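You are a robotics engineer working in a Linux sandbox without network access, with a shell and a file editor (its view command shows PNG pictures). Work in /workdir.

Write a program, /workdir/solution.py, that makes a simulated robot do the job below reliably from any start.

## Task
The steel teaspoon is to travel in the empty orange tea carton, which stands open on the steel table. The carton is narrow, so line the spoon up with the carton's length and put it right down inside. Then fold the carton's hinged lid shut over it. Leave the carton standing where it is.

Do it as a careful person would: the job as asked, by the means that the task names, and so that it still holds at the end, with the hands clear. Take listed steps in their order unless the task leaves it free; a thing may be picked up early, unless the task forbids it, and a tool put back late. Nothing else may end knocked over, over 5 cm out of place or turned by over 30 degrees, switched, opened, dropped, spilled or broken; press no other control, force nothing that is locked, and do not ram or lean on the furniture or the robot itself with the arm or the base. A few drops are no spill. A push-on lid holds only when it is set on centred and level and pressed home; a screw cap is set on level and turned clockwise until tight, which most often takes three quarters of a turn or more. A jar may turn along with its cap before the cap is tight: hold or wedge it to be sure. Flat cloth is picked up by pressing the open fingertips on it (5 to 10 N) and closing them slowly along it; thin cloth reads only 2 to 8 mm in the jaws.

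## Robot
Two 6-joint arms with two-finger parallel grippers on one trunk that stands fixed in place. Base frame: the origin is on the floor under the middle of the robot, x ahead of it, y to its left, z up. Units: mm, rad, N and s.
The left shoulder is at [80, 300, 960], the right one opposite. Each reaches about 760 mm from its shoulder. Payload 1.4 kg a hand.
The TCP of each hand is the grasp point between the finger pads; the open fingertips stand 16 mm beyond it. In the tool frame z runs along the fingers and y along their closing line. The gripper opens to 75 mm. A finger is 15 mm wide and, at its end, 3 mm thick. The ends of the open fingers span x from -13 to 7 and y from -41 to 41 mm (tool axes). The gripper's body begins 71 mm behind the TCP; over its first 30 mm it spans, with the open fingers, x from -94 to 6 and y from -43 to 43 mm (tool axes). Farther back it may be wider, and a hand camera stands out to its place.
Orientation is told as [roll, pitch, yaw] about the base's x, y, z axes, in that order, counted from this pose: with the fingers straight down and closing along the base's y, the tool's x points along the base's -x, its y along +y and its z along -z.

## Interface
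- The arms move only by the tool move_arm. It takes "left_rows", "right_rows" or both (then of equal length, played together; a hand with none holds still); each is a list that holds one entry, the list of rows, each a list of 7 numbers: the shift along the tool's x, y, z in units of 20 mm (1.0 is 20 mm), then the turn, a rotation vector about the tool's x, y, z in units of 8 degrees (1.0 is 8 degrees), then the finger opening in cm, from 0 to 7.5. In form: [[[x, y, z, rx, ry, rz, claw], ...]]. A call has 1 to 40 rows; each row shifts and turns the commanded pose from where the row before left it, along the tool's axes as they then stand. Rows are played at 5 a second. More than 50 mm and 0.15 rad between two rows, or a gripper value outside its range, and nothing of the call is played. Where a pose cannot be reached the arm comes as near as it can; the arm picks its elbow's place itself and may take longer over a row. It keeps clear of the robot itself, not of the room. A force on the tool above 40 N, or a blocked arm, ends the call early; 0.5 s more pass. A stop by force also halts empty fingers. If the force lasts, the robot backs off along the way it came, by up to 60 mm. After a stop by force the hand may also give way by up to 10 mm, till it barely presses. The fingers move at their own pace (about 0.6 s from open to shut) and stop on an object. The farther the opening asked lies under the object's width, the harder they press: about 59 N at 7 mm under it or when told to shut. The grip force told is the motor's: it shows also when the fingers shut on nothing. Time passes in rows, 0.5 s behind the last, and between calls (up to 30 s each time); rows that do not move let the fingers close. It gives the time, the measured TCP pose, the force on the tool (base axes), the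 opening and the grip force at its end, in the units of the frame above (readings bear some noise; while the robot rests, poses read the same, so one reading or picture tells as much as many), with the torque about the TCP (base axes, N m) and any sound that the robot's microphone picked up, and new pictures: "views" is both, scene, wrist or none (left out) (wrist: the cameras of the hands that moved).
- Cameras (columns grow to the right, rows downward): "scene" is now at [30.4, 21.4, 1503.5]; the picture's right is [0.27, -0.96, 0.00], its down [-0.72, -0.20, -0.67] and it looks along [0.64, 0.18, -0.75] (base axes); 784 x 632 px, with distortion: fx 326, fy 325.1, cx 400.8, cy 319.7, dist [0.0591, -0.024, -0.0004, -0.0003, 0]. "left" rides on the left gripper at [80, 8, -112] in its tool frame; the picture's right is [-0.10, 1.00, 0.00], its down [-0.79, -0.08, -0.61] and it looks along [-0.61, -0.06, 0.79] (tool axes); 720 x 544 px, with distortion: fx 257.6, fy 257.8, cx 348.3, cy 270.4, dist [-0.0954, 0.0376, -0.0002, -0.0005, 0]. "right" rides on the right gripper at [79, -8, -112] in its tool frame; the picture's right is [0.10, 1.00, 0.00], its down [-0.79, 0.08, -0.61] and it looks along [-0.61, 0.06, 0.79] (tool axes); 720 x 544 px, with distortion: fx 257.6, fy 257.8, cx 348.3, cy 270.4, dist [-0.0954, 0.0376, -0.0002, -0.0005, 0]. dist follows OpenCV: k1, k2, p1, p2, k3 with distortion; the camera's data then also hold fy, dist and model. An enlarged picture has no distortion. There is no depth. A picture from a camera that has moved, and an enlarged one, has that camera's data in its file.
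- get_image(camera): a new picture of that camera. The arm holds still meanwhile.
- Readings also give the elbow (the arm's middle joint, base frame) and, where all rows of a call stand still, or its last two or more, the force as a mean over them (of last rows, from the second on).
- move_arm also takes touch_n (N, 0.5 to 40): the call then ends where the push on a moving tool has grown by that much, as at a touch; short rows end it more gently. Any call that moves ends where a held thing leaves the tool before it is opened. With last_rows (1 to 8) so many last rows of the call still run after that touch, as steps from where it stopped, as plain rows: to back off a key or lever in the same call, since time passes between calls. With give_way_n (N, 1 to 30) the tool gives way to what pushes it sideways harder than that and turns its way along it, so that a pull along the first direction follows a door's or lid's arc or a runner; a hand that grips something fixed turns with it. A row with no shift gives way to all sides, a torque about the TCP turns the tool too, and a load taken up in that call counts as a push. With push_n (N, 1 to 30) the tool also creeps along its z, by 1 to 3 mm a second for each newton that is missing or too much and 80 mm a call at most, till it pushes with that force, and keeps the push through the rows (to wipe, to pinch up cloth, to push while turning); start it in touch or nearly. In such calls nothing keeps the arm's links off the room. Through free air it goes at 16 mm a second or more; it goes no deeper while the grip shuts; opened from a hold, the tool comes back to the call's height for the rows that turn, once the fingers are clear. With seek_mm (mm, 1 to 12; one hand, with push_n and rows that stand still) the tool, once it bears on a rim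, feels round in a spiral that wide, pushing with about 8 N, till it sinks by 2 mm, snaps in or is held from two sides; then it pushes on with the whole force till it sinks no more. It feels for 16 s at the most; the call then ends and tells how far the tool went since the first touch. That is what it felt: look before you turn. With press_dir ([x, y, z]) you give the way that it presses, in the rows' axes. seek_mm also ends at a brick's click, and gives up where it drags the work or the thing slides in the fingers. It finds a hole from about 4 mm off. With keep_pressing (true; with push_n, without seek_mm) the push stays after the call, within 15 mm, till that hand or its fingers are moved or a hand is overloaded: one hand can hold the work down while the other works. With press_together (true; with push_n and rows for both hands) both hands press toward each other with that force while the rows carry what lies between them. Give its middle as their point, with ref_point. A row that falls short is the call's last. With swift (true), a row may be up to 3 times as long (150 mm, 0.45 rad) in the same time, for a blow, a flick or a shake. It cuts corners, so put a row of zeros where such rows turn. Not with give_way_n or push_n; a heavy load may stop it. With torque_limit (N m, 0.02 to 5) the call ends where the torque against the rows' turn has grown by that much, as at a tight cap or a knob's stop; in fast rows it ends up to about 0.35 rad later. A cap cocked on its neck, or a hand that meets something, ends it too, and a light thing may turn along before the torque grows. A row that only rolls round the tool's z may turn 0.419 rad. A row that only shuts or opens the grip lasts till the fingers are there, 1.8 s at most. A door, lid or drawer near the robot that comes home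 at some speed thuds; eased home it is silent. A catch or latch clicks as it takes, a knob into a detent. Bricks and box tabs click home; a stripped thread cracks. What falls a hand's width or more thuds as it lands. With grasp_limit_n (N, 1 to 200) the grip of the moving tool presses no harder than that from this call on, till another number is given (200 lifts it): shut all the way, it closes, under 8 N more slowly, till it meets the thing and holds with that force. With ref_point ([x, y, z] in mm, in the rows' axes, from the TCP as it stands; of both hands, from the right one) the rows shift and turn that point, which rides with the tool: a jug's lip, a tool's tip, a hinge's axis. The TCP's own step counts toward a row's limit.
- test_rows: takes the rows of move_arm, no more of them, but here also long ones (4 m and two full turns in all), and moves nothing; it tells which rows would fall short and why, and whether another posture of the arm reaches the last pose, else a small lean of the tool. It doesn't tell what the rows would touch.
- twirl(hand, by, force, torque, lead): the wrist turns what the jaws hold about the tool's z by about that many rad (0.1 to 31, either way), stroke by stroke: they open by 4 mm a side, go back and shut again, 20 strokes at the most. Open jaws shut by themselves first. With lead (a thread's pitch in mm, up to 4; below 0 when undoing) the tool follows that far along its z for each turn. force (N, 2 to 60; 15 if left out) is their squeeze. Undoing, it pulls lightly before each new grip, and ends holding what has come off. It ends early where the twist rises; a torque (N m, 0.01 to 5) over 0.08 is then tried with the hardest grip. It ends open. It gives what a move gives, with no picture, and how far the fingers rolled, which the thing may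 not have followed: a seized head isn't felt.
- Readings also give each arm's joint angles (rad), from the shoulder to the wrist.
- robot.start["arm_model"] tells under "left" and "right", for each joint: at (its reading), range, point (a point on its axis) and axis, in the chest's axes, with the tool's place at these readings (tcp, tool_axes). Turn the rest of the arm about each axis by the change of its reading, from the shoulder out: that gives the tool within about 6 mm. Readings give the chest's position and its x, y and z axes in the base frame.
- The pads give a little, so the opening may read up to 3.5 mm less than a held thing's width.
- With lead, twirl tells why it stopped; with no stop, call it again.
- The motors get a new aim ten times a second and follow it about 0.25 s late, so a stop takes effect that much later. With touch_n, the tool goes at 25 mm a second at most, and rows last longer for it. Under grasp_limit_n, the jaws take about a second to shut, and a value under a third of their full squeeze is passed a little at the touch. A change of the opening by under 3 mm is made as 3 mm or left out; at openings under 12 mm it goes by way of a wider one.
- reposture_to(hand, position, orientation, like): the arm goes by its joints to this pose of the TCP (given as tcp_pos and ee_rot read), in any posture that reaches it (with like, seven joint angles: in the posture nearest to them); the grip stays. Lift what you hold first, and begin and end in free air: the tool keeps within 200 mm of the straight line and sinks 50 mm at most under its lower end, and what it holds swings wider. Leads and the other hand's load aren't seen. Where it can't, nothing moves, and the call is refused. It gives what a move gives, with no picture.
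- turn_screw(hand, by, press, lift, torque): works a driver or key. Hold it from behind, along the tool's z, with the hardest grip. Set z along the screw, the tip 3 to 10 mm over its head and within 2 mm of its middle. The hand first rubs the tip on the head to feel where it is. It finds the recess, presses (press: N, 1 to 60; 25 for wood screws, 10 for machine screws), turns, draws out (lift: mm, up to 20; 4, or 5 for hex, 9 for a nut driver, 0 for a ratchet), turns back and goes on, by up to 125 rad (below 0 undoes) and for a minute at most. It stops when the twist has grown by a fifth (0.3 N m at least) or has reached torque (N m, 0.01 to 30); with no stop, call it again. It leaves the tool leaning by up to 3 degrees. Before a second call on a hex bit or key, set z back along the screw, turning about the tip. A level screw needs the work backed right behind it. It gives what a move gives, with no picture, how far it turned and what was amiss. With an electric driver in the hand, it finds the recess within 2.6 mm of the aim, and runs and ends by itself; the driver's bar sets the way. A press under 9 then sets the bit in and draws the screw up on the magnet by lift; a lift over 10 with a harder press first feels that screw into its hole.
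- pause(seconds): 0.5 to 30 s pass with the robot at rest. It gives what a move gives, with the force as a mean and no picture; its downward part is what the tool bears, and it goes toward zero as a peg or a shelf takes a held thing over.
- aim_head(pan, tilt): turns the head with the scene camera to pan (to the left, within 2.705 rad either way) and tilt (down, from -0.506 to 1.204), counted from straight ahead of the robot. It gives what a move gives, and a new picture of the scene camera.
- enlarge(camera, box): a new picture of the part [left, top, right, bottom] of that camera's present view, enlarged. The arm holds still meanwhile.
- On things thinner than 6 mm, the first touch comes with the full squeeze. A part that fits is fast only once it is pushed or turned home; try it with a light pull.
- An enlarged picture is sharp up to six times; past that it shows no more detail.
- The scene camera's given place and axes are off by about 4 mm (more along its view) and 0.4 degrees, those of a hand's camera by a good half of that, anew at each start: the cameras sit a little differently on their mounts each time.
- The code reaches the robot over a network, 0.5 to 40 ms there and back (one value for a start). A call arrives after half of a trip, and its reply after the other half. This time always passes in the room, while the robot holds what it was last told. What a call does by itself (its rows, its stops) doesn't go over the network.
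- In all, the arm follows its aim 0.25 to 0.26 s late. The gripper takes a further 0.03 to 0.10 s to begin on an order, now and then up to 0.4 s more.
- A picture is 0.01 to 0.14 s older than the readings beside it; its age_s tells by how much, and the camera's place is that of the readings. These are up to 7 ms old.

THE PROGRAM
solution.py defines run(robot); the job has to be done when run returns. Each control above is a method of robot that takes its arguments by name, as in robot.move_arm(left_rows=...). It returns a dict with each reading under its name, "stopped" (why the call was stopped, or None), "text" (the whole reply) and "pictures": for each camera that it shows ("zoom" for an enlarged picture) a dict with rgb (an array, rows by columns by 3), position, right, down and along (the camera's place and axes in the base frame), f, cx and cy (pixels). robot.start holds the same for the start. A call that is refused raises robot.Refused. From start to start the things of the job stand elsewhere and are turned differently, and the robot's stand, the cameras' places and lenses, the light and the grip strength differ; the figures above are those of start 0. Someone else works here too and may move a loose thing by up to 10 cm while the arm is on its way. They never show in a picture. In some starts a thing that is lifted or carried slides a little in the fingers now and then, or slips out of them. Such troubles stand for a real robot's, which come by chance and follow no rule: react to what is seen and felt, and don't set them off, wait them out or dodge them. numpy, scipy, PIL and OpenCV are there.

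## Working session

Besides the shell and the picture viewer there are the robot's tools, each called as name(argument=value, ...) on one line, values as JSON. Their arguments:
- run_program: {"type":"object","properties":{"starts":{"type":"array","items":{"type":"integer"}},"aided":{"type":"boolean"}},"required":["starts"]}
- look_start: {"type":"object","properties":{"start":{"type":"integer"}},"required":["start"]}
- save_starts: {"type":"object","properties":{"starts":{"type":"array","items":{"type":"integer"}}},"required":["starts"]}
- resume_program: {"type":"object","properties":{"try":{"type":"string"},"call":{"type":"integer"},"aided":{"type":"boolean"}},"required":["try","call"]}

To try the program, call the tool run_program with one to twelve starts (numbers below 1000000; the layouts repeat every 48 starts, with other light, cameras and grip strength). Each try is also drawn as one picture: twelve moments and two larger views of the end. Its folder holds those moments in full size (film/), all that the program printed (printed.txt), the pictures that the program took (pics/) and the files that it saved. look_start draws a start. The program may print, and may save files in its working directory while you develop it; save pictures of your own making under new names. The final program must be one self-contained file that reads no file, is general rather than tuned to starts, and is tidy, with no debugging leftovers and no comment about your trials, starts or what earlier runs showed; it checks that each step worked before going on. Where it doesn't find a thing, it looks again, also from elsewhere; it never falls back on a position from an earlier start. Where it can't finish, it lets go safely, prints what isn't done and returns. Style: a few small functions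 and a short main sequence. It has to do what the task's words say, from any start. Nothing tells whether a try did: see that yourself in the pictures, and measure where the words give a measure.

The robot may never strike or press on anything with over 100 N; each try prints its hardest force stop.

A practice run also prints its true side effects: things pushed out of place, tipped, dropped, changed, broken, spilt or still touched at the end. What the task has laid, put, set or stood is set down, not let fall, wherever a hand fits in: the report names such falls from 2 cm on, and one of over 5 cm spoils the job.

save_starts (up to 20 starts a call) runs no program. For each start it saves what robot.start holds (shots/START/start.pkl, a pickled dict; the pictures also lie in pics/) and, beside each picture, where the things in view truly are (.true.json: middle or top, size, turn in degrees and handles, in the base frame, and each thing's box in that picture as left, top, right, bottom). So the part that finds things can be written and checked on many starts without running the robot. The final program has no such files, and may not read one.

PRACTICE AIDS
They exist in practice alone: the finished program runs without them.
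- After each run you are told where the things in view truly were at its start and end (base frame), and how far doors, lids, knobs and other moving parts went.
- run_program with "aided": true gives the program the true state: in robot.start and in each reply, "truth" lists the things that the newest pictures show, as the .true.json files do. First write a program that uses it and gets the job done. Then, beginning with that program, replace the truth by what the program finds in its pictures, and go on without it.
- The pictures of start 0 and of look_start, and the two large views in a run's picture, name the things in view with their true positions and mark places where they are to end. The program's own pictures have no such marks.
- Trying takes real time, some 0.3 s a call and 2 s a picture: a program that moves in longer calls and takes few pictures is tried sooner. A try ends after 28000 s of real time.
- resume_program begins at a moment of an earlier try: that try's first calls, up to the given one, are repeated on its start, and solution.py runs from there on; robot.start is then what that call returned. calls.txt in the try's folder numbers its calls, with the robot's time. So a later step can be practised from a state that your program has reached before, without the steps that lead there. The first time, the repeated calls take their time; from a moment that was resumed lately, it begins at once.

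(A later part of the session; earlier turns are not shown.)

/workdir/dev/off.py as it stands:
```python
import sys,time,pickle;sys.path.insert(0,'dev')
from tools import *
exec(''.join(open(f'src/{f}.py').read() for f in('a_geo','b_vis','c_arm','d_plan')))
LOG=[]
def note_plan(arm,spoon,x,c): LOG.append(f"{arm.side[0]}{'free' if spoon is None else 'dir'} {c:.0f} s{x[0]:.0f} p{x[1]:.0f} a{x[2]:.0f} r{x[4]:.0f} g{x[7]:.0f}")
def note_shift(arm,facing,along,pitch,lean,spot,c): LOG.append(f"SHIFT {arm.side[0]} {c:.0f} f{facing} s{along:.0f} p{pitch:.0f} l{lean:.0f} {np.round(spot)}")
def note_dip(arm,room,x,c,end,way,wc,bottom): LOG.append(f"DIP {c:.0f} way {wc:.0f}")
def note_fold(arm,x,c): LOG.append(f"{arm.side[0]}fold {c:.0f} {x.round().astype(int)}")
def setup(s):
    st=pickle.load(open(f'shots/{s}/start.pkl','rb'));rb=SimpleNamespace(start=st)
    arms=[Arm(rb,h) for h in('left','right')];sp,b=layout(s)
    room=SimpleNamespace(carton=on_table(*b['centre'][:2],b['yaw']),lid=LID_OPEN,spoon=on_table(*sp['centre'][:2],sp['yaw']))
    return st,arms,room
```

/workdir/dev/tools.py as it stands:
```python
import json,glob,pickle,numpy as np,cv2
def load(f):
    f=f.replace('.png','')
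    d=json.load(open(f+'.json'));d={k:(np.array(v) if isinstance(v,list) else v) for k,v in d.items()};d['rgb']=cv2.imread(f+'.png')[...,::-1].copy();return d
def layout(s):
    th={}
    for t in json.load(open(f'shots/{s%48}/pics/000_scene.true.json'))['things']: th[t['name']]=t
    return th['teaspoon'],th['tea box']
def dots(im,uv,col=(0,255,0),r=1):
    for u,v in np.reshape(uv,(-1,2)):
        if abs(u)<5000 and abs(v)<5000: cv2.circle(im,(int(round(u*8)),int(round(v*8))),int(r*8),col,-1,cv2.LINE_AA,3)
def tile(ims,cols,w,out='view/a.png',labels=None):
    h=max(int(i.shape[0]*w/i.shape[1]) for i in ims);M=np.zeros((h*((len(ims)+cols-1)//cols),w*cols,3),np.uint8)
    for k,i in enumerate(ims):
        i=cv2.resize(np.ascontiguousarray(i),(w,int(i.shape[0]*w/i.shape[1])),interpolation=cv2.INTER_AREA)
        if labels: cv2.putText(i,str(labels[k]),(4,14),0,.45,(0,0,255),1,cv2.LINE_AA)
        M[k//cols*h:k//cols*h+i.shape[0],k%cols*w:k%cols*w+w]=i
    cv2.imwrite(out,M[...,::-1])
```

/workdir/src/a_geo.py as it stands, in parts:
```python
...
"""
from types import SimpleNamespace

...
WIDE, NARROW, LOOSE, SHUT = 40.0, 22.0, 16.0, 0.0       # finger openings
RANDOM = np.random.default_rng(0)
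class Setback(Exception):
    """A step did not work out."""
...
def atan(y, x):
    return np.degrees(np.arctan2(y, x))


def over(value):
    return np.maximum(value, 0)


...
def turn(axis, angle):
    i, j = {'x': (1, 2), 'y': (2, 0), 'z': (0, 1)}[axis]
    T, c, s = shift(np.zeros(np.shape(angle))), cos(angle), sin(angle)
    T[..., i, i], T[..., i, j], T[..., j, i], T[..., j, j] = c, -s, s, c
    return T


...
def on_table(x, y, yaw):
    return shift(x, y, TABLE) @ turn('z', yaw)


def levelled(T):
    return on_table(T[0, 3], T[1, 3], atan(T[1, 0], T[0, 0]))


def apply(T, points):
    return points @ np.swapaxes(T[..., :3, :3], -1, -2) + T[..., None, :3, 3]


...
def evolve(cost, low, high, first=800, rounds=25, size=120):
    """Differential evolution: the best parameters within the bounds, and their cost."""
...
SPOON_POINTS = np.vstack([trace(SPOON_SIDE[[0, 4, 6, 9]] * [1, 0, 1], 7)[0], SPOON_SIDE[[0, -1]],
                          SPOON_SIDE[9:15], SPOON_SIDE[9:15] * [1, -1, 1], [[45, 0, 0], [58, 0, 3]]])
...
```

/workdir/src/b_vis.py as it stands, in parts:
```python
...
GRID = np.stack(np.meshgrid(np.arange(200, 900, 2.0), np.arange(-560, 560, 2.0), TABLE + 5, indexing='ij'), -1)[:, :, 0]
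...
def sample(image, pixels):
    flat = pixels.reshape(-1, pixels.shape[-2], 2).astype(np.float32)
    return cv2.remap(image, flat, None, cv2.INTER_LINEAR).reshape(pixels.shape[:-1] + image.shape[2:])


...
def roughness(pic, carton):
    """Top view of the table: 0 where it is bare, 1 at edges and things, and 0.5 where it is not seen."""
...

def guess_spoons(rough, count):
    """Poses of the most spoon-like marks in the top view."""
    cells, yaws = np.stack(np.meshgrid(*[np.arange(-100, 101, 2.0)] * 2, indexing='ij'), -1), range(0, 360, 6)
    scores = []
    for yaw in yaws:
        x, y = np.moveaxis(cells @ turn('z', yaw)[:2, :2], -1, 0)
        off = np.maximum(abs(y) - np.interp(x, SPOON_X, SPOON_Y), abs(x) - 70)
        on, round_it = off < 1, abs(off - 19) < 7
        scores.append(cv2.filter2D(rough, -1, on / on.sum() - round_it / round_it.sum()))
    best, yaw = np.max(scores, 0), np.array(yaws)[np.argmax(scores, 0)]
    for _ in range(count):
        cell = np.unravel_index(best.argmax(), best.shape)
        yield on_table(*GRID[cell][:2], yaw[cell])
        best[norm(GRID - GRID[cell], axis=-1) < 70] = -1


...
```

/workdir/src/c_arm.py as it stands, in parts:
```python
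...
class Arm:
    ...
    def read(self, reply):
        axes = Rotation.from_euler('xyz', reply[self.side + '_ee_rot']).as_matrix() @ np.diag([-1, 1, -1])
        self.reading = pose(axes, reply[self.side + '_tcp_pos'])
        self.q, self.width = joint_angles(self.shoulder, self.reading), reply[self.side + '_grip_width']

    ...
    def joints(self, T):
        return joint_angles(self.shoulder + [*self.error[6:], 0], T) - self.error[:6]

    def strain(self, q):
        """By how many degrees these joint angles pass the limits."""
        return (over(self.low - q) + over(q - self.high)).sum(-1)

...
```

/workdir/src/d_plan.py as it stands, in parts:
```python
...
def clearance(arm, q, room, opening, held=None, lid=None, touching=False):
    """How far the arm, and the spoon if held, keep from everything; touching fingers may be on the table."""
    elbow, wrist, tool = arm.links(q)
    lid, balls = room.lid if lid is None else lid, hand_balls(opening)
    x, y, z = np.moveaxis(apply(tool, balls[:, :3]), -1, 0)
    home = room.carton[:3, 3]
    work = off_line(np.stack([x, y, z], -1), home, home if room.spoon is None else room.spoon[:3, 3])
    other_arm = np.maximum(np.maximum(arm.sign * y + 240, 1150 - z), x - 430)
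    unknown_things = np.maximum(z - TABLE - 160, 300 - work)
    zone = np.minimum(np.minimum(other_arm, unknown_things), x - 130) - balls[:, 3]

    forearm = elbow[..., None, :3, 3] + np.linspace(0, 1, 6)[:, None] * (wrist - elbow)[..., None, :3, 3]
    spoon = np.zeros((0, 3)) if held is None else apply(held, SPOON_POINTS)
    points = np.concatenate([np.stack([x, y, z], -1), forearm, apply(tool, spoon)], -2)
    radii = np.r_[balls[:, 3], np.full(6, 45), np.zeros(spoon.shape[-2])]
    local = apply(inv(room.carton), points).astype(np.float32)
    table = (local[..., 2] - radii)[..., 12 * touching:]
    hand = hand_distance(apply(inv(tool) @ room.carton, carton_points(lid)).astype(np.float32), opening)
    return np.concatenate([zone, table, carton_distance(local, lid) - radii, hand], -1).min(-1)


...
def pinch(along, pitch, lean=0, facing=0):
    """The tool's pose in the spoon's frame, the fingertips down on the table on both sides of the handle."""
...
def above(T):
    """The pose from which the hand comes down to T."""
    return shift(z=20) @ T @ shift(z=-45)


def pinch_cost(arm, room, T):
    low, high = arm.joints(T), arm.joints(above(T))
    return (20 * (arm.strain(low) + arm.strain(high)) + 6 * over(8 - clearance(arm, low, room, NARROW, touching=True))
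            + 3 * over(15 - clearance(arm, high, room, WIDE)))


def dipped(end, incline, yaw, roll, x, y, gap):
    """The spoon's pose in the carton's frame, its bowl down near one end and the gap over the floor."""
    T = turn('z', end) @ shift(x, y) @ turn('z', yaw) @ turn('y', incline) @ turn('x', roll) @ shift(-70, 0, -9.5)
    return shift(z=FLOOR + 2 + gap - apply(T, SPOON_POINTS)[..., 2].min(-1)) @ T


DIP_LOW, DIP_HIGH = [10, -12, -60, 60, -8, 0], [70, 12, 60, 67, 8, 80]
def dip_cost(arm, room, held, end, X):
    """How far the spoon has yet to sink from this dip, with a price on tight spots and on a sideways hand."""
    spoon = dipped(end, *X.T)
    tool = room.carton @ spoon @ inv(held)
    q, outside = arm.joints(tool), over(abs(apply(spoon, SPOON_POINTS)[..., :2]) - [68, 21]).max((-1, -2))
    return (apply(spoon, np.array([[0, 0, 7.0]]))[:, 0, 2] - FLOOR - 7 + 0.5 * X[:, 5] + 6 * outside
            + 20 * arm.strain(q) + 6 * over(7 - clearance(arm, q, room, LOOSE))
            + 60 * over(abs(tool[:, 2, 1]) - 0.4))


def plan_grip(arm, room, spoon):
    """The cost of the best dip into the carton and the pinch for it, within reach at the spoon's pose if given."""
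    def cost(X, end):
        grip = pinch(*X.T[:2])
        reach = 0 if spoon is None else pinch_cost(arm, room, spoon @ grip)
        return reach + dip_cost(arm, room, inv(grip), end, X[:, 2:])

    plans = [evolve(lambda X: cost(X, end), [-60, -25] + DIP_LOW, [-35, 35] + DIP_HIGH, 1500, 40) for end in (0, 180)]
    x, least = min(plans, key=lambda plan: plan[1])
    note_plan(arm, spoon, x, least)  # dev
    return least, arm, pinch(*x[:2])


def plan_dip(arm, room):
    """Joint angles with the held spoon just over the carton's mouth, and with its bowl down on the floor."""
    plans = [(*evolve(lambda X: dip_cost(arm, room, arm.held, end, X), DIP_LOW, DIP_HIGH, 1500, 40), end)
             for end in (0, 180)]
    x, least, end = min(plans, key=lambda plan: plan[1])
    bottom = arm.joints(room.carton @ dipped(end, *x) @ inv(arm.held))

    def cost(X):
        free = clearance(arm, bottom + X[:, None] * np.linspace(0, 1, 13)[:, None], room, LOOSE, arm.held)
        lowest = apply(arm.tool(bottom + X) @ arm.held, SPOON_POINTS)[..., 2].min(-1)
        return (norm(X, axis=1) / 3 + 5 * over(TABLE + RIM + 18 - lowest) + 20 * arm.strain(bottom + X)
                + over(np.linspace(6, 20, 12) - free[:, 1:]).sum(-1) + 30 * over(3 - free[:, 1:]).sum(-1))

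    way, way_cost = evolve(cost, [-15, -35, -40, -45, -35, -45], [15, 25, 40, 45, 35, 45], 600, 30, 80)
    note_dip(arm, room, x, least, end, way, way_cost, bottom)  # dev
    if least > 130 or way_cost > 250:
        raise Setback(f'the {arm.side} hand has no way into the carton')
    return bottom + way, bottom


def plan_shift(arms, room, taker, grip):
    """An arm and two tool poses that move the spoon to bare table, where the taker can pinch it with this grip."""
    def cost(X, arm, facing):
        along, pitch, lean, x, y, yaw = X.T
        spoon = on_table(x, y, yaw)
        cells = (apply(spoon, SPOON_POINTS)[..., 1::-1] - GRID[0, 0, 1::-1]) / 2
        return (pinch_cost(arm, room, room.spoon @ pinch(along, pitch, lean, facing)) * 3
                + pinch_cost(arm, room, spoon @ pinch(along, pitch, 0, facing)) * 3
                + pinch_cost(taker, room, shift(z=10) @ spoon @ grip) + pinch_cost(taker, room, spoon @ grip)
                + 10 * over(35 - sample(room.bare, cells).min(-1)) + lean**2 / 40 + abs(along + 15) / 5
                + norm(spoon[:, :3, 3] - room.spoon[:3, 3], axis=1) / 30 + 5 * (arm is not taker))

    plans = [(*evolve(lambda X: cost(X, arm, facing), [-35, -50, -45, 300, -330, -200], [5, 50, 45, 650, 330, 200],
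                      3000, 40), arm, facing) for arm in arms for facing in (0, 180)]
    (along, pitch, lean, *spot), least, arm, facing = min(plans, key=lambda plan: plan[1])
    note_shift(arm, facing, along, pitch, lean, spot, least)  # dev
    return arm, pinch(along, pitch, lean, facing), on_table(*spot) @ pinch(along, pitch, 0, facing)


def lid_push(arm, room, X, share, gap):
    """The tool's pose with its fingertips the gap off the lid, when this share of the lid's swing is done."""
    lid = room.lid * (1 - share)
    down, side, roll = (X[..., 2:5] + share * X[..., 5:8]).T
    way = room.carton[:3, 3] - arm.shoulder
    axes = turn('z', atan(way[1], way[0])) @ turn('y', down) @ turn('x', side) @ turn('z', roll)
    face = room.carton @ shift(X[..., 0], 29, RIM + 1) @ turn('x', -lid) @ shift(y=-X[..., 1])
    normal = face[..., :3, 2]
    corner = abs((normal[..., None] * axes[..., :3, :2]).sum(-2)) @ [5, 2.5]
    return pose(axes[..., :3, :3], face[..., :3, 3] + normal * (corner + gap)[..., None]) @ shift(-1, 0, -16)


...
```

```bash
cd /workdir && python - <<'EOF'
import re
p='src/d_plan.py';s=open(p).read()
s=s.replace("x - 130)","x - 110)")
old=s[s.index("    spoon = dipped(end, *X.T)"):s.index("def plan_grip")]
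new='''    spoon = dipped(end, *X.T)
    fingers = np.linspace([0, 0, 16], [0, 0, -120], 18)
    points = np.concatenate([apply(spoon, SPOON_POINTS), apply(spoon @ inv(held), fingers)], -2)
    outside = np.minimum((abs(points[..., :2]) - [68, 21]).max(-1), RIM + 5 - points[..., 2])
    tool = room.carton @ spoon @ inv(held)
    q, sink = arm.joints(tool), (spoon @ [0, 0, 7, 1])[:, 2] - FLOOR - 7
    return (sink + 0.5 * X[:, 5] + 6 * over(outside.max(-1)) + 20 * arm.strain(q)
            + 6 * over(7 - clearance(arm, q, room, LOOSE)) + 60 * over(abs(tool[:, 2, 1]) - 0.4))


'''
s=s.replace(old,new).replace("DIP_HIGH, 1500, 40)","DIP_HIGH, 1500, 80)")
open(p,'w').write(s)
p='src/b_vis.py';s=open(p).read()
s=s.replace('''def guess_spoons(''','''def bare_table(rough, near):
    """Top view of the distance to the nearest edge or thing, on the piece of bare table that lies round near."""
    bare = 2 * cv2.distanceTransform((rough < 0.35).astype(np.uint8), cv2.DIST_L2, 5)
    _, pieces = cv2.connectedComponents((bare > 20).astype(np.uint8))
    close = (bare > 20) & (norm(GRID - near, axis=-1) < 200) & (GRID[..., 0] > near[0] - 80)
    return bare * (pieces == np.bincount(pieces[close], minlength=1).argmax())


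def guess_spoons(''')
open(p,'w').write(s)
EOF
cat > t.py <<'EOF'
exec(open('dev/off.py').read())
ims=[]
for s in range(int(sys.argv[1]),48,2):
    st,arms,room=setup(s);t=time.time();LOG.clear()
    pic=st['pictures']['scene'];rough=roughness(pic,room.carton);room.bare=bare_table(rough,(room.carton[:3,3]+room.spoon[:3,3])/2)
    d=[plan_grip(a,room,room.spoon) for a in arms];f=[plan_grip(a,room,None) for a in arms]
    _,arm,grip=min(f,key=lambda p:p[0]);arm.held=inv(grip)
    try: plan_dip(arm,room)
    except Setback as e: LOG.append('FAIL')
    arm.held=None
    a,g,T=plan_shift(arms,room,arm,grip)
    im=np.dstack([rough*255,(room.bare>35)*110+rough*140,rough*255]).astype(np.uint8)
    dots(im,(apply(T@inv(g),SPOON_POINTS)[:,1::-1]-GRID[0,0,1::-1])/2,(255,0,0),2);ims.append(im[::-1,::-1])
    print(s,' | '.join(l if float(l.split()[1+l.startswith('SH')])<110 or l[0]=='S' else ' '.join(l.split()[:2]) for l in LOG if l!='FAIL'),round(time.time()-t),flush=True)
tile(ims,5,380,f'view/a{sys.argv[1]}.png',list(range(int(sys.argv[1]),48,2)))
EOF
export OMP_NUM_THREADS=1 OPENBLAS_NUM_THREADS=1; python t.py 0 > s0.txt & python t.py 1 > s1.txt; wait; sort -n s0.txt s1.txt
```

```text
0 ldir 973 | rdir 2415 | lfree 81 s-48 p24 a64 r-35 g0 | rfree 60 s-57 p9 a69 r-5 g0 | DIP 60 way 5 | SHIFT r 4 f180 s-16 p-47 l0 [ 388. -160.  -52.] 6
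1 ldir 73 s-59 p34 a45 r-2 g8 | rdir 58 s-48 p25 a66 r-4 g0 | lfree 66 s-35 p5 a69 r6 g4 | rfree 56 s-52 p26 a63 r-11 g0 | DIP 56 way 4 | SHIFT r 2 f0 s-15 p31 l-1 [ 484.  -68. -137.] 6
2 ldir 7655 | rdir 104 s-35 p-20 a58 r2 g4 | lfree 46 s-60 p20 a44 r6 g3 | rfree 44 s-55 p10 a36 r8 g6 | DIP 39 way 6 | SHIFT r 353 f0 s-15 p-6 l-4 [ 424. -251.  -86.] 6
3 ldir 9493 | rdir 3815 | lfree 60 s-38 p4 a70 r-5 g0 | rfree 50 s-54 p17 a53 r-10 g0 | DIP 53 way 6 | SHIFT r 17 f180 s-15 p27 l-19 [ 429. -130.  -82.] 6
4 ldir 507 | rdir 1112 | lfree 52 s-51 p11 a45 r10 g7 | rfree 82 s-53 p23 a66 r-44 g1 | DIP 44 way 7 | SHIFT l 7 f180 s-19 p-19 l-9 [392. 181.  62.] 6
5 ldir 4273 | rdir 1802 | lfree 47 s-60 p-4 a50 r8 g0 | rfree 48 s-60 p23 a47 r8 g2 | DIP 35 way 7 | SHIFT r 363 f0 s-15 p42 l3 [382. 142. -91.] 6
6 ldir 5627 | rdir 53 s-60 p1 a57 r-8 g1 | lfree 48 s-59 p16 a49 r13 g1 | rfree 57 s-60 p-14 a63 r-1 g1 | DIP 47 way 9 | SHIFT l 52 f0 s-35 p30 l-37 [ 452.  155. -147.] 6
7 ldir 1637 | rdir 593 | lfree 35 s-60 p-10 a35 r9 g1 | rfree 45 s-49 p1 a46 r14 g1 | DIP 35 way 8 | SHIFT r 9 f180 s-15 p-18 l0 [410. -16.  13.] 6
8 ldir 4208 | rdir 1710 | lfree 69 s-56 p26 a48 r2 g0 | rfree 53 s-60 p25 a58 r-20 g0 | DIP 52 way 10 | SHIFT r 796 f180 s5 p-35 l32 [ 468. -228.  -70.] 6
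9 ldir 4248 | rdir 188 | lfree 44 s-60 p-17 a46 r-32 g0 | rfree 51 s-60 p14 a50 r16 g3 | DIP 41 way 7 | SHIFT r 16 f180 s-15 p-47 l-2 [489. 185.  49.] 6
10 ldir 10179 | rdir 1611 | lfree 84 s-59 p-16 a68 r21 g17 | rfree 53 s-60 p19 a53 r-27 g3 | DIP 45 way 5 | SHIFT r 362 f180 s-15 p-28 l-12 [ 369. -159.  110.] 6
11 ldir 5618 | rdir 1851 | lfree 47 s-55 p14 a50 r9 g0 | rfree 82 s-59 p24 a70 r-1 g0 | DIP 46 way 8 | SHIFT r 371 f180 s-22 p-49 l6 [388.  68. 107.] 6
12 ldir 8614 | rdir 1737 | lfree 58 s-60 p-20 a66 r2 g0 | rfree 39 s-60 p4 a33 r-12 g5 | DIP 38 way 7 | SHIFT r 8 f180 s-15 p-37 l-0 [ 424. -195.  -39.] 6
13 ldir 11623 | rdir 9770 | lfree 42 s-55 p7 a43 r-10 g0 | rfree 52 s-60 p19 a50 r20 g3 | DIP 45 way 4 | SHIFT r 805 f0 s-28 p21 l-45 [379.  67. -98.] 6
14 ldir 1555 | rdir 938 | lfree 45 s-60 p-25 a45 r37 g0 | rfree 127 | DIP 47 way 4 | SHIFT l 4 f180 s-15 p-44 l0 [489.  36. -94.] 6
15 ldir 4380 | rdir 1155 | lfree 37 s-60 p9 a36 r8 g2 | rfree 52 s-60 p19 a54 r12 g1 | DIP 35 way 6 | SHIFT r 367 f0 s-14 p45 l1 [ 315.   91. -100.] 6
16 ldir 5012 | rdir 1759 | lfree 46 s-55 p3 a29 r10 g13 | rfree 46 s-60 p6 a48 r20 g0 | DIP 35 way 6 | SHIFT r 41 f180 s-24 p-41 l-16 [443. 189.  42.] 6
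17 ldir 5586 | rdir 2527 | lfree 57 s-52 p25 a62 r8 g1 | rfree 91 s-59 p25 a57 r-55 g0 | DIP 53 way 7 | SHIFT r 12 f180 s-15 p-34 l-0 [384. -44.  83.] 6
18 ldir 2215 | rdir 2531 | lfree 33 s-56 p-18 a34 r-8 g0 | rfree 49 s-60 p-18 a51 r-40 g0 | DIP 39 way 7 | SHIFT r 14 f0 s-15 p6 l14 [ 386.  -95. -107.] 6
19 ldir 5461 | rdir 50 s-60 p29 a54 r8 g0 | lfree 43 s-60 p-6 a41 r5 g3 | rfree 53 s-60 p21 a58 r19 g0 | DIP 37 way 8 | SHIFT r 12 f0 s-15 p32 l1 [ 381.  -30. -100.] 6
20 ldir 5984 | rdir 45 s-57 p-21 a48 r-31 g0 | lfree 48 s-60 p11 a43 r-6 g5 | rfree 46 s-60 p-7 a43 r-24 g4 | DIP 45 way 6 | SHIFT r 3 f180 s-15 p-13 l0 [ 386. -199.   67.] 6
21 ldir 5621 | rdir 81 s-50 p25 a63 r-34 g0 | lfree 54 s-48 p22 a58 r3 g0 | rfree 90 s-42 p18 a69 r-37 g0 | DIP 54 way 9 | SHIFT r 12 f0 s-16 p20 l1 [ 422.   26. -165.] 6
22 ldir 8547 | rdir 5011 | lfree 40 s-60 p-24 a42 r32 g0 | rfree 53 s-60 p15 a57 r-48 g0 | DIP 42 way 6 | SHIFT r 32 f0 s-15 p47 l26 [425.  32. -85.] 6
23 ldir 2350 | rdir 59 s-55 p-7 a69 r14 g0 | lfree 46 s-60 p-25 a48 r-36 g0 | rfree 50 s-59 p26 a53 r11 g0 | DIP 40 way 14 | SHIFT l 14 f180 s-15 p-49 l-2 [487. 218.  58.] 6
24 ldir 4771 | rdir 4087 | lfree 38 s-60 p4 a37 r9 g2 | rfree 100 s-60 p-25 a70 r47 g27 | DIP 40 way 5 | SHIFT r 561 f0 s-25 p41 l-44 [ 365.  143. -135.] 6
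25 ldir 1396 | rdir 185 | lfree 45 s-59 p19 a41 r7 g4 | rfree 84 s-60 p17 a54 r-57 g0 | DIP 46 way 4 | SHIFT r 24 f180 s5 p-49 l6 [457. 146.  96.] 6
26 ldir 2017 | rdir 46 s-48 p10 a49 r12 g0 | lfree 40 s-55 p-13 a33 r-11 g6 | rfree 44 s-60 p-25 a46 r-35 g0 | DIP 35 way 7 | SHIFT r 14 f0 s-15 p41 l1 [360.  76. -88.] 6
27 ldir 2296 | rdir 54 s-41 p-10 a58 r11 g1 | lfree 38 s-60 p6 a39 r7 g1 | rfree 53 s-60 p3 a55 r7 g2 | DIP 41 way 6 | SHIFT r 363 f180 s-15 p-26 l-2 [349.  88.  62.] 6
28 ldir 2761 | rdir 456 | lfree 46 s-60 p2 a48 r-28 g0 | rfree 48 s-60 p6 a51 r-39 g0 | DIP 46 way 6 | SHIFT r 75 f180 s-12 p-49 l-2 [424. 196.  74.] 6
29 ldir 12887 | rdir 1482 | lfree 46 s-60 p-0 a48 r-30 g0 | rfree 35 s-60 p-4 a37 r8 g0 | DIP 37 way 6 | SHIFT r 354 f180 s-16 p-45 l-2 [ 495. -260.   61.] 6
30 ldir 7562 | rdir 174 | lfree 79 s-60 p-21 a70 r-23 g11 | rfree 49 s-50 p2 a50 r-7 g2 | DIP 44 way 10 | SHIFT r 6 f180 s-15 p-24 l-4 [ 414. -138.   83.] 6
31 ldir 1805 | rdir 46 s-60 p23 a49 r7 g0 | lfree 38 s-56 p-22 a40 r-22 g0 | rfree 52 s-60 p15 a49 r14 g4 | DIP 36 way 9 | SHIFT r 9 f0 s-15 p29 l-0 [ 379.  -32. -106.] 6
32 ldir 4037 | rdir 53 s-60 p32 a56 r7 g1 | lfree 41 s-60 p-14 a35 r-17 g5 | rfree 44 s-60 p13 a43 r7 g2 | DIP 37 way 5 | SHIFT r 362 f0 s-15 p49 l1 [368. -38. -99.] 6
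33 ldir 5628 | rdir 4264 | lfree 45 s-60 p14 a46 r-9 g1 | rfree 50 s-60 p12 a47 r-4 g4 | DIP 42 way 7 | SHIFT r 33 f0 s-9 p29 l-24 [ 401.  136. -119.] 6
34 ldir 4695 | rdir 46 s-60 p10 a48 r-9 g0 | lfree 89 s-50 p17 a62 r-60 g0 | rfree 49 s-60 p9 a53 r-12 g0 | DIP 42 way 5 | SHIFT r 4 f0 s-15 p46 l0 [ 365. -100.  -87.] 6
35 ldir 1151 | rdir 556 | lfree 40 s-60 p-25 a39 r13 g2 | rfree 60 s-59 p-25 a70 r0 g0 | DIP 42 way 9 | SHIFT r 11 f180 s-15 p-44 l2 [481. -64.  12.] 6
36 ldir 9648 | rdir 51 s-55 p23 a55 r12 g0 | lfree 42 s-60 p-25 a42 r-33 g1 | rfree 50 s-59 p1 a53 r30 g0 | DIP 44 way 9 | SHIFT r 12 f0 s-21 p45 l2 [ 407. -115. -104.] 6
37 ldir 4620 | rdir 2427 | lfree 46 s-59 p11 a44 r-13 g3 | rfree 52 s-60 p10 a57 r-14 g0 | DIP 43 way 8 | SHIFT r 96 f180 s-15 p-42 l17 [399. 134.  88.] 6
38 ldir 2020 | rdir 653 | lfree 37 s-57 p-11 a37 r6 g1 | rfree 85 s-60 p17 a54 r58 g0 | DIP 37 way 9 | SHIFT l 4 f180 s-15 p-49 l-1 [450.  13. -91.] 6
39 ldir 10853 | rdir 3447 | lfree 48 s-60 p3 a51 r-24 g0 | rfree 50 s-58 p7 a49 r36 g2 | DIP 52 way 9 | SHIFT r 351 f180 s-34 p-49 l-34 [469. 211.  67.] 6
40 ldir 1038 | rdir 1135 | lfree 35 s-60 p-12 a34 r10 g2 | rfree 60 s-35 p-4 a70 r1 g0 | DIP 34 way 7 | SHIFT r 8 f180 s-15 p-23 l1 [426.  50.  30.] 6
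41 ldir 6990 | rdir 887 | lfree 50 s-60 p5 a53 r15 g0 | rfree 93 s-37 p12 a70 r34 g0 | DIP 41 way 7 | SHIFT r 369 f180 s-23 p-30 l-7 [361. 147.  88.] 6
42 ldir 1318 | rdir 264 | lfree 87 s-43 p19 a69 r-38 g1 | rfree 88 s-44 p19 a69 r37 g0 | DIP 83 way 179 | SHIFT r 107 f180 s-8 p-25 l31 [397.  36.  96.] 6
43 ldir 3974 | rdir 57 s-59 p27 a64 r-26 g0 | lfree 40 s-46 p-9 a42 r-4 g0 | rfree 40 s-57 p-24 a37 r26 g3 | DIP 43 way 6 | SHIFT r 15 f0 s-33 p8 l-17 [ 414. -187.  -55.] 6
44 ldir 6676 | rdir 1458 | lfree 42 s-60 p9 a44 r8 g0 | rfree 53 s-52 p11 a56 r3 g1 | DIP 36 way 6 | SHIFT r 90 f0 s-16 p48 l13 [411. 137. -99.] 6
45 ldir 2471 | rdir 54 s-60 p33 a58 r10 g1 | lfree 47 s-60 p-4 a50 r35 g0 | rfree 55 s-43 p17 a57 r5 g2 | DIP 43 way 4 | SHIFT r 360 f0 s-15 p48 l1 [390.  24. -98.] 6
46 ldir 1126 | rdir 2845 | lfree 49 s-57 p-12 a50 r34 g1 | rfree 57 s-53 p26 a64 r18 g0 | DIP 48 way 6 | SHIFT l 3 f180 s-16 p-32 l2 [429.  34. -94.] 7
47 ldir 12376 | rdir 4255 | lfree 50 s-60 p-3 a54 r-42 g0 | rfree 51 s-60 p9 a52 r31 g1 | DIP 47 way 7 | SHIFT r 83 f0 s-19 p47 l21 [440.  43. -90.] 6
```

View /workdir/view/a1.png

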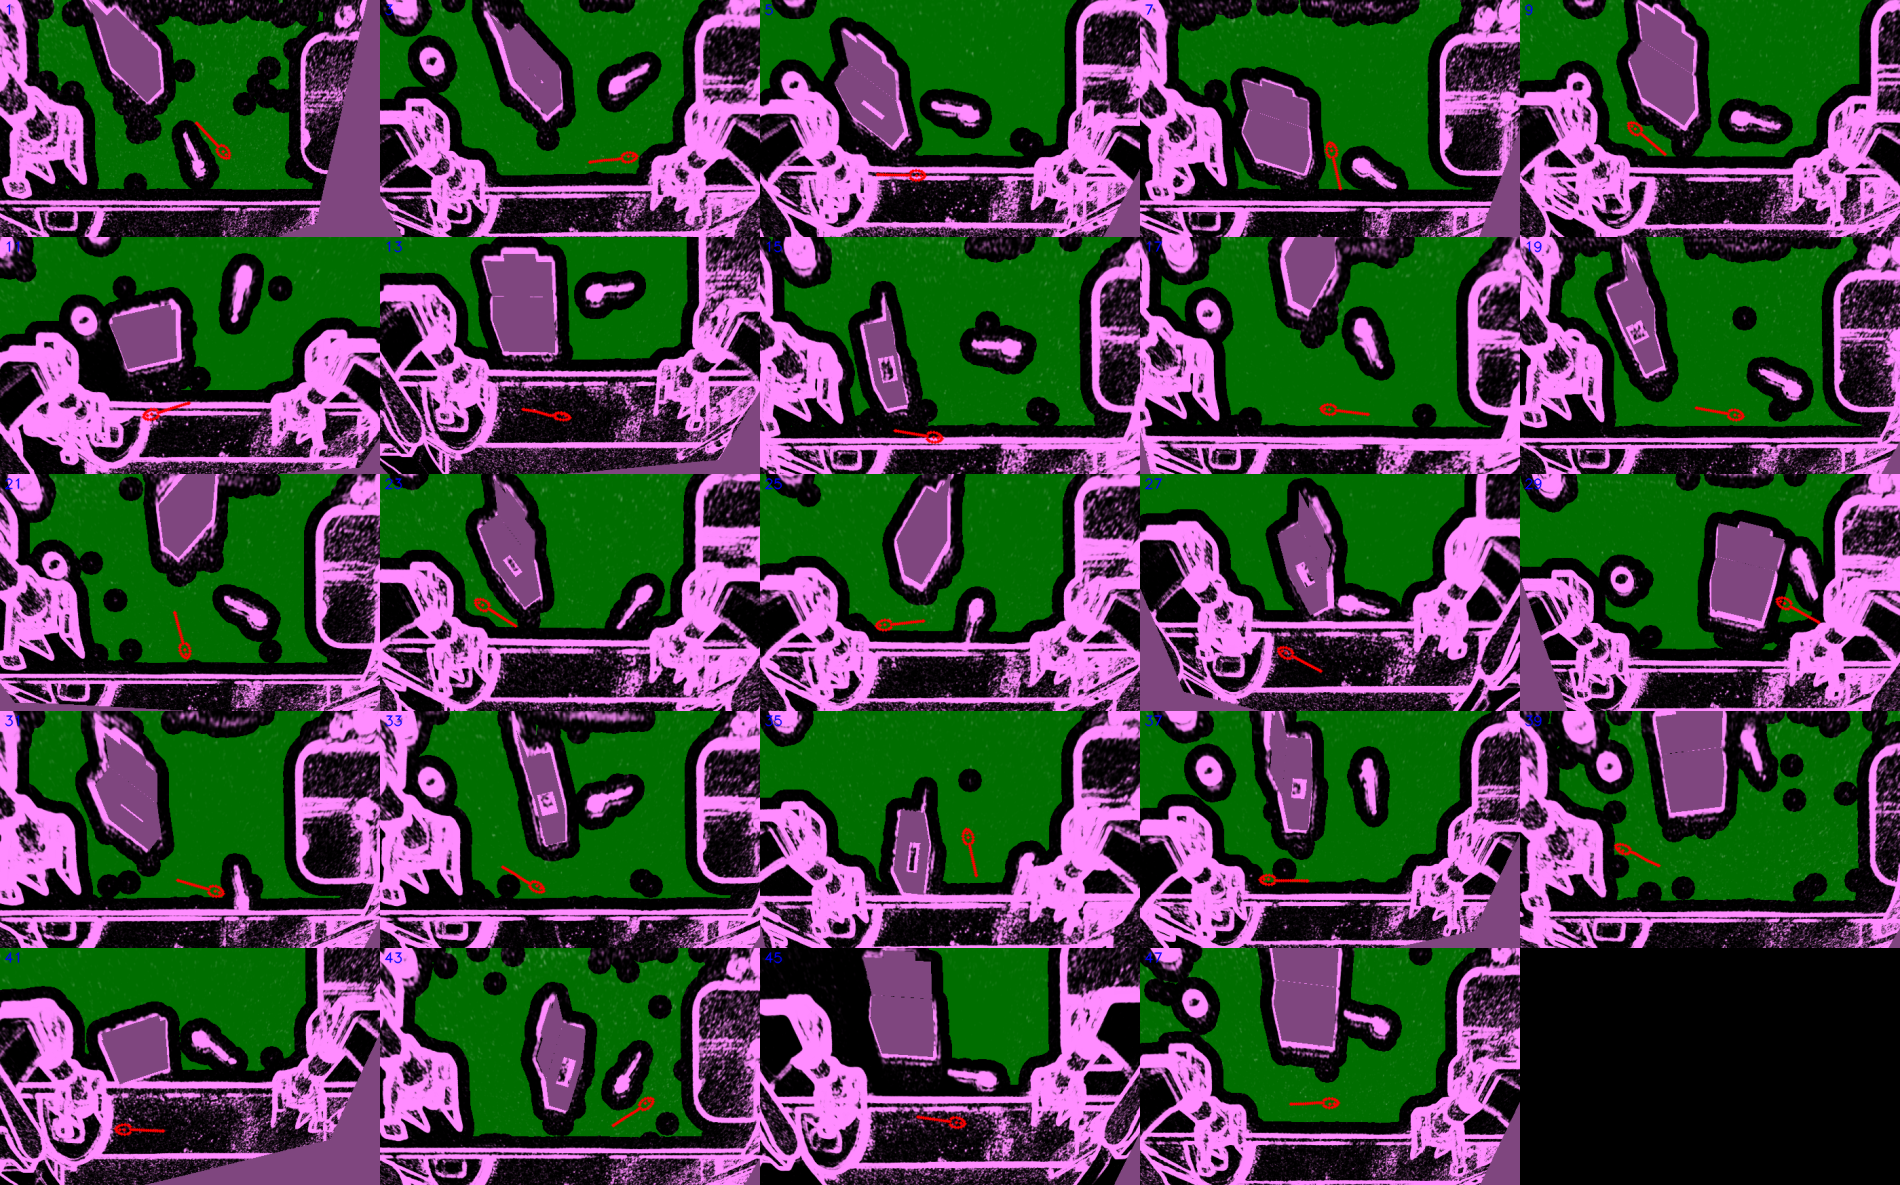

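```bash
cd /workdir && python - <<'EOF'
p='src/d_plan.py';s=open(p).read()
a=s.index("def pinch_cost");b=s.index("def dipped")
s=s[:a]+'''def pinch_cost(arm, room, T):
    """A price for each of these tool poses on the table: 0 if it is easy, infinite if it is out of reach."""
    low, high = arm.joints(T), arm.joints(above(T))
    cost, within = np.full(len(T), np.inf), arm.strain(low) + arm.strain(high) == 0
    cost[within] = (6 * over(8 - clearance(arm, low[within], room, NARROW, touching=True))
                    + over(20 - clearance(arm, high[within], room, WIDE)))
    return cost


'''+s[b:]
a=s.index("def plan_grip");b=s.index("def plan_dip")
s=s[:a]+'''def final_grips(arms, room):
    """Pinches near the handle's end, each with its arm and the cost of the best dip into the carton."""
    grips = []
    for arm, facing, pitch in product(arms, (0, 180), range(-32, 33, 8)):
        plans = [evolve(lambda X: dip_cost(arm, room, inv(pinch(X[:, 0], pitch, 0, facing)), end, X[:, 1:]),
                        [-58] + DIP_LOW, [-35] + DIP_HIGH, 500, 30, 60) for end in (0, 180)]
        x, least = min(plans, key=lambda plan: plan[1])
        grips.append((arm, pinch(x[0], pitch, 0, facing), least + facing / 30))
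    return grips


'''+s[b:]
a=s.index("def plan_shift");b=s.index("def lid_push")
s=s[:a]+'''def bare_spots(room):
    """Random poses of the spoon on bare table."""
    spots = on_table(*RANDOM.uniform([300, -380, -180], [680, 380, 180], (12000, 3)).T)
    cells = (apply(spots, SPOON_POINTS)[..., 1::-1] - GRID[0, 0, 1::-1]) / 2
    return spots[sample(room.bare, cells).min(-1) > 25][:2000]


def plan_pick(arms, room):
    """The arm and the pinch to take the spoon with, and where to lay it for a better pinch, if that is needed."""
    spots = np.concatenate([room.spoon[None], bare_spots(room)])
    takes = np.array([dip + pinch_cost(arm, room, spots @ grip) for arm, grip, dip in room.grips])
    movers = list(product(arms, (0, 180), range(-48, 49, 8)))
    lays = np.array([pinch_cost(arm, room, spots @ pinch(-20, pitch, 0, facing)) for arm, facing, pitch in movers])
    left = takes.min(0)
    left = np.minimum(left, (lays + (lays + left).min(1, keepdims=True) + 25).min(0))
    lays += left + norm(spots[:, :3, 3] - room.spoon[:3, 3], axis=1) / 40 + 12
    lays[:, 0] = np.inf

    arm, grip, _ = room.grips[takes[:, 0].argmin()]
    options = [(takes[:, 0].min(), arm, grip, None)]
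    along, lean = (v.ravel() for v in np.meshgrid([-30, -20, -10], np.arange(-50, 51, 2.5)))
    for (arm, facing, pitch), lay in zip(movers, lays):
        grips = pinch(along, pitch, lean, facing)
        cost = pinch_cost(arm, room, room.spoon @ grips) + lean**2 / 40 + abs(along + 20) / 5 + abs(pitch) / 16
        put = spots[lay.argmin()] @ pinch(along[cost.argmin()], pitch, 0, facing)
        options.append((cost.min() + lay.min(), arm, grips[cost.argmin()], put))
    least, *plan = min(options, key=lambda option: option[0])
    note_pick(room, least, *plan, takes, len(spots))  # dev
    if least > 300:
        raise Setback('the spoon is out of reach')
    return plan


'''+s[b:]
open(p,'w').write(s)
p='src/a_geo.py';s=open(p).read()
s=s.replace("from types import","from itertools import product\nfrom types import")
open(p,'w').write(s)
p='src/b_vis.py';s=open(p).read()
a=s.index("def bare_table");b=s.index("def guess_spoons")
s=s[:a]+'''def bare_table(rough, spoon):
    """Top view of the distance to the nearest edge or other thing, on the piece of table that the spoon lies on."""
    local = apply(inv(spoon), GRID)
    own = np.hypot(over(abs(local[..., 0]) - 65), local[..., 1]) < 30
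    _, marks, sizes, _ = cv2.connectedComponentsWithStats(((rough > 0.35) & ~own).astype(np.uint8))
    clear = (marks == 0) | (sizes[marks, cv2.CC_STAT_AREA] < 25)
    bare = 2 * cv2.distanceTransform(clear.astype(np.uint8), cv2.DIST_L2, 5)
    _, pieces = cv2.connectedComponents((bare > 18).astype(np.uint8))
    return bare * (pieces == np.bincount(pieces[own & (bare > 18)], minlength=1).argmax())


'''+s[b:]
open(p,'w').write(s)
p='dev/off.py';s=open(p).read()
s+='''
def gdesc(g):
    z=g[:3,2];return f"f{int(g[1,1]>0)*180} s{(g@[1,0,16,1])[0]:.0f} p{atan(-z[0],np.hypot(z[1],z[2])):.0f} l{atan(z[1],-z[2]):.0f}"
def note_pick(room,least,arm,grip,put,takes,n):
    t=f"{least:.0f} (dir {takes[:,0].min():.0f} 1st {takes.min():.0f} best {min(g[2] for g in room.grips):.0f} n{n}) {arm.side[0]} {gdesc(grip)}"
    if put is not None: t+=f" -> {put[:2,3].round()}"
    LOG.append(t)
'''
open(p,'w').write(s)
EOF
cat > t.py <<'EOF'
exec(open('dev/off.py').read())
ims=[]
for s in range(int(sys.argv[1]),48,2):
    st,arms,room=setup(s);t=time.time();LOG.clear()
    pic=st['pictures']['scene'];rough=roughness(pic,room.carton);room.bare=bare_table(rough,room.spoon)
    room.grips=final_grips(arms,room);t1=time.time()
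    for k in range(4):
        try: arm,grip,put=plan_pick(arms,room)
        except Setback: LOG.append('FAIL');break
        if put is None: break
        z=grip[:3,2];room.spoon=levelled(put@inv(turn('x',-atan(z[1],-z[2]))@grip))
    print(s,' | '.join(LOG),round(t1-t),round(time.time()-t1),flush=True)
EOF
export OMP_NUM_THREADS=1 OPENBLAS_NUM_THREADS=1; python t.py 0 > s0.txt & python t.py 1 > s1.txt; wait; sort -n s0.txt s1.txt
```

```text
0 73 (dir 88 1st 58 best 58 n2001) r f180 s-16 p-16 l0 -> [ 395. -135.] | 58 (dir 58 1st 58 best 58 n2001) r f0 s-53 p16 l-0 4 1
1 57 (dir 57 1st 57 best 57 n2001) r f0 s-57 p24 l-0 4 1
2 58 (dir inf 1st 40 best 40 n1419) r f0 s-20 p-0 l-5 -> [ 412. -113.] | 40 (dir 40 1st 40 best 40 n1448) r f0 s-57 p-0 l-0 4 1
3 77 (dir inf 1st 49 best 49 n2001) r f0 s-25 p48 l-18 -> [ 464. -152.] | 49 (dir 49 1st 49 best 49 n2001) r f0 s-60 p24 l-0 4 1
4 63 (dir 90 1st 49 best 49 n2001) l f180 s-16 p-16 l0 -> [421. 134.] | 49 (dir 49 1st 49 best 49 n2001) l f0 s-57 p-0 l-0 4 1
5 65 (dir inf 1st 35 best 35 n2001) r f0 s-26 p48 l-0 -> [ 514. -125.] | 46 (dir 46 1st 35 best 35 n2001) r f0 s-61 p24 l-0 4 1
6 59 (dir 59 1st 47 best 47 n1287) r f0 s-55 p-8 l-0 4 0
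7 49 (dir 66 1st 32 best 32 n2001) r f180 s-16 p-16 l0 -> [452. -44.] | 32 (dir 32 1st 32 best 32 n2001) l f0 s-55 p-24 l-0 4 1
8 227 (dir inf 1st 89 best 53 n535) r f180 s-14 p-48 l5 -> [ 590. -111.] | 209 (dir 209 1st 89 best 53 n521) r f0 s-55 p-32 l-0 4 1
9 57 (dir 114 1st 41 best 41 n2001) r f180 s-15 p-24 l-5 -> [508. -44.] | 41 (dir 41 1st 41 best 41 n1972) l f0 s-49 p-32 l-0 4 1
10 69 (dir 87 1st 48 best 46 n1667) r f180 s-15 p-32 l0 -> [ 516. -210.] | 52 (dir 52 1st 48 best 46 n1686) r f0 s-42 p-8 l-0 4 1
11 86 (dir inf 1st 55 best 47 n1943) r f180 s-15 p-48 l10 -> [546. -74.] | 78 (dir 88 1st 57 best 47 n1953) l f180 s-14 p-40 l0 -> [465.   3.] | 61 (dir 61 1st 55 best 47 n2001) l f180 s-55 p-16 l0 4 1
12 57 (dir 59 1st 37 best 37 n2001) r f180 s-14 p-40 l0 -> [ 426. -204.] | 37 (dir 37 1st 37 best 37 n2001) r f0 s-61 p8 l-0 4 1
13 140 (dir inf 1st 58 best 41 n1049) r f180 s-17 p-32 l-50 -> [ 566. -256.] | 64 (dir 64 1st 55 best 41 n1022) r f0 s-33 p-24 l-0 4 1
14 59 (dir 59 1st 45 best 45 n2001) l f180 s-55 p-24 l0 4 1
15 66 (dir inf 1st 34 best 34 n2001) r f0 s-25 p40 l2 -> [ 520. -127.] | 50 (dir 50 1st 34 best 34 n2001) r f0 s-61 p24 l-0 4 1
16 63 (dir inf 1st 39 best 34 n2001) r f180 s-15 p-48 l-10 -> [439. 192.] | 39 (dir 39 1st 34 best 34 n2001) l f0 s-48 p-16 l-0 4 1
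17 79 (dir 719 1st 57 best 54 n2001) r f180 s-15 p-24 l0 -> [425. -46.] | 61 (dir 61 1st 54 best 54 n2001) l f0 s-60 p32 l-0 4 1
18 49 (dir 81 1st 33 best 33 n2001) l f180 s-16 p-24 l8 -> [424.  20.] | 33 (dir 33 1st 33 best 33 n2001) l f0 s-54 p-8 l-0 4 1
19 52 (dir 52 1st 36 best 36 n2001) r f0 s-61 p24 l-0 4 1
20 54 (dir 57 1st 42 best 42 n2001) r f180 s-16 p-8 l0 -> [ 449. -250.] | 42 (dir 42 1st 42 best 42 n2001) r f0 s-49 p-8 l-0 4 1
21 73 (dir 91 1st 54 best 54 n2001) r f0 s-25 p24 l-0 -> [424.  32.] | 54 (dir 54 1st 54 best 54 n2001) l f0 s-61 p24 l-0 4 1
22 84 (dir inf 1st 38 best 38 n2001) r f0 s-16 p40 l30 -> [415.  65.] | 38 (dir 38 1st 38 best 38 n2001) l f0 s-55 p-32 l-0 4 1
23 57 (dir 215 1st 39 best 39 n2001) r f180 s-15 p-24 l0 -> [488. -21.] | 39 (dir 39 1st 39 best 39 n2001) l f0 s-54 p-32 l-0 4 1
24 158 (dir inf 1st 42 best 42 n1969) r f0 s-31 p40 l-50 -> [ 520. -119.] | 71 (dir 107 1st 42 best 42 n1957) l f0 s-26 p40 l-0 -> [510. 186.] | 49 (dir 49 1st 42 best 42 n1925) l f0 s-61 p24 l-0 4 2
25 68 (dir 115 1st 48 best 47 n2001) r f180 s-15 p-32 l0 -> [434. 115.] | 48 (dir 48 1st 48 best 47 n2001) l f0 s-61 p16 l-0 4 1
26 48 (dir 48 1st 34 best 34 n2001) r f0 s-61 p16 l-0 4 1
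27 56 (dir 56 1st 54 best 40 n934) r f0 s-32 p-16 l-0 4 0
28 63 (dir 91 1st 42 best 42 n2001) r f180 s-15 p-24 l0 -> [402.  43.] | 42 (dir 42 1st 42 best 42 n2001) l f0 s-61 p16 l-0 4 1
29 53 (dir 60 1st 36 best 36 n1537) r f180 s-15 p-24 l-2 -> [ 467. -239.] | 36 (dir 36 1st 36 best 36 n1480) r f0 s-55 p-32 l-0 4 1
30 58 (dir inf 1st 44 best 44 n1880) r f180 s-24 p8 l-7 -> [ 483. -262.] | 44 (dir 44 1st 44 best 44 n1842) r f0 s-60 p16 l-0 4 1
31 48 (dir 48 1st 40 best 40 n2001) r f0 s-57 p16 l-0 4 1
32 57 (dir 57 1st 34 best 34 n2001) r f0 s-60 p32 l-0 4 1
33 79 (dir inf 1st 46 best 46 n2001) r f180 s-20 p-0 l-25 -> [ 400. -128.] | 46 (dir 46 1st 46 best 46 n2001) r f0 s-61 p8 l-0 4 1
34 49 (dir 49 1st 46 best 46 n2001) r f0 s-61 p16 l-0 4 1
35 56 (dir 84 1st 36 best 36 n2001) r f180 s-20 p-0 l0 -> [ 411. -166.] | 43 (dir 43 1st 38 best 36 n2001) l f180 s-46 p-32 l0 4 1
36 52 (dir 52 1st 38 best 38 n2001) r f0 s-61 p24 l-0 4 1
37 72 (dir 121 1st 49 best 42 n2001) r f180 s-14 p-40 l0 -> [416.  53.] | 50 (dir 50 1st 49 best 42 n2001) l f0 s-58 p16 l-0 4 1
38 49 (dir 49 1st 37 best 37 n2001) l f180 s-39 p-32 l0 4 1
39 192 (dir inf 1st 46 best 46 n2001) r f180 s-30 p-48 l-45 -> [460.  99.] | 46 (dir 46 1st 46 best 46 n2001) l f0 s-61 p16 l-0 4 1
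40 51 (dir 125 1st 37 best 37 n2001) r f180 s-16 p-16 l0 -> [438.  -1.] | 37 (dir 37 1st 37 best 37 n2001) l f0 s-55 p-24 l-0 4 1
41 100 (dir 100 1st 73 best 41 n1065) r f180 s-55 p-32 l0 4 0
42 101 (dir 109 1st 84 best 84 n2001) r f0 s-25 p24 l5 -> [468. -98.] | 87 (dir 87 1st 84 best 84 n2001) r f0 s-46 p16 l-0 4 1
43 55 (dir 58 1st 39 best 39 n2001) r f0 s-25 p24 l-0 -> [ 439. -218.] | 39 (dir 39 1st 39 best 39 n2001) r f0 s-61 p8 l-0 4 1
44 63 (dir inf 1st 44 best 44 n2001) r f180 s-25 p24 l5 -> [ 487. -242.] | 46 (dir 46 1st 44 best 44 n2001) r f0 s-61 p16 l-0 4 1
45 62 (dir inf 1st 45 best 44 n881) r f0 s-26 p48 l-0 -> [501.  47.] | 45 (dir 45 1st 45 best 44 n861) l f0 s-54 p-24 l-0 4 1
46 61 (dir 61 1st 46 best 46 n2001) l f180 s-15 p-32 l0 -> [504.  44.] | 47 (dir 47 1st 46 best 46 n2001) l f0 s-54 p-24 l-0 4 1
47 83 (dir inf 1st 48 best 48 n2001) r f0 s-17 p48 l20 -> [494.  50.] | 49 (dir 49 1st 48 best 48 n2001) l f0 s-55 p-16 l-0 4 1
```

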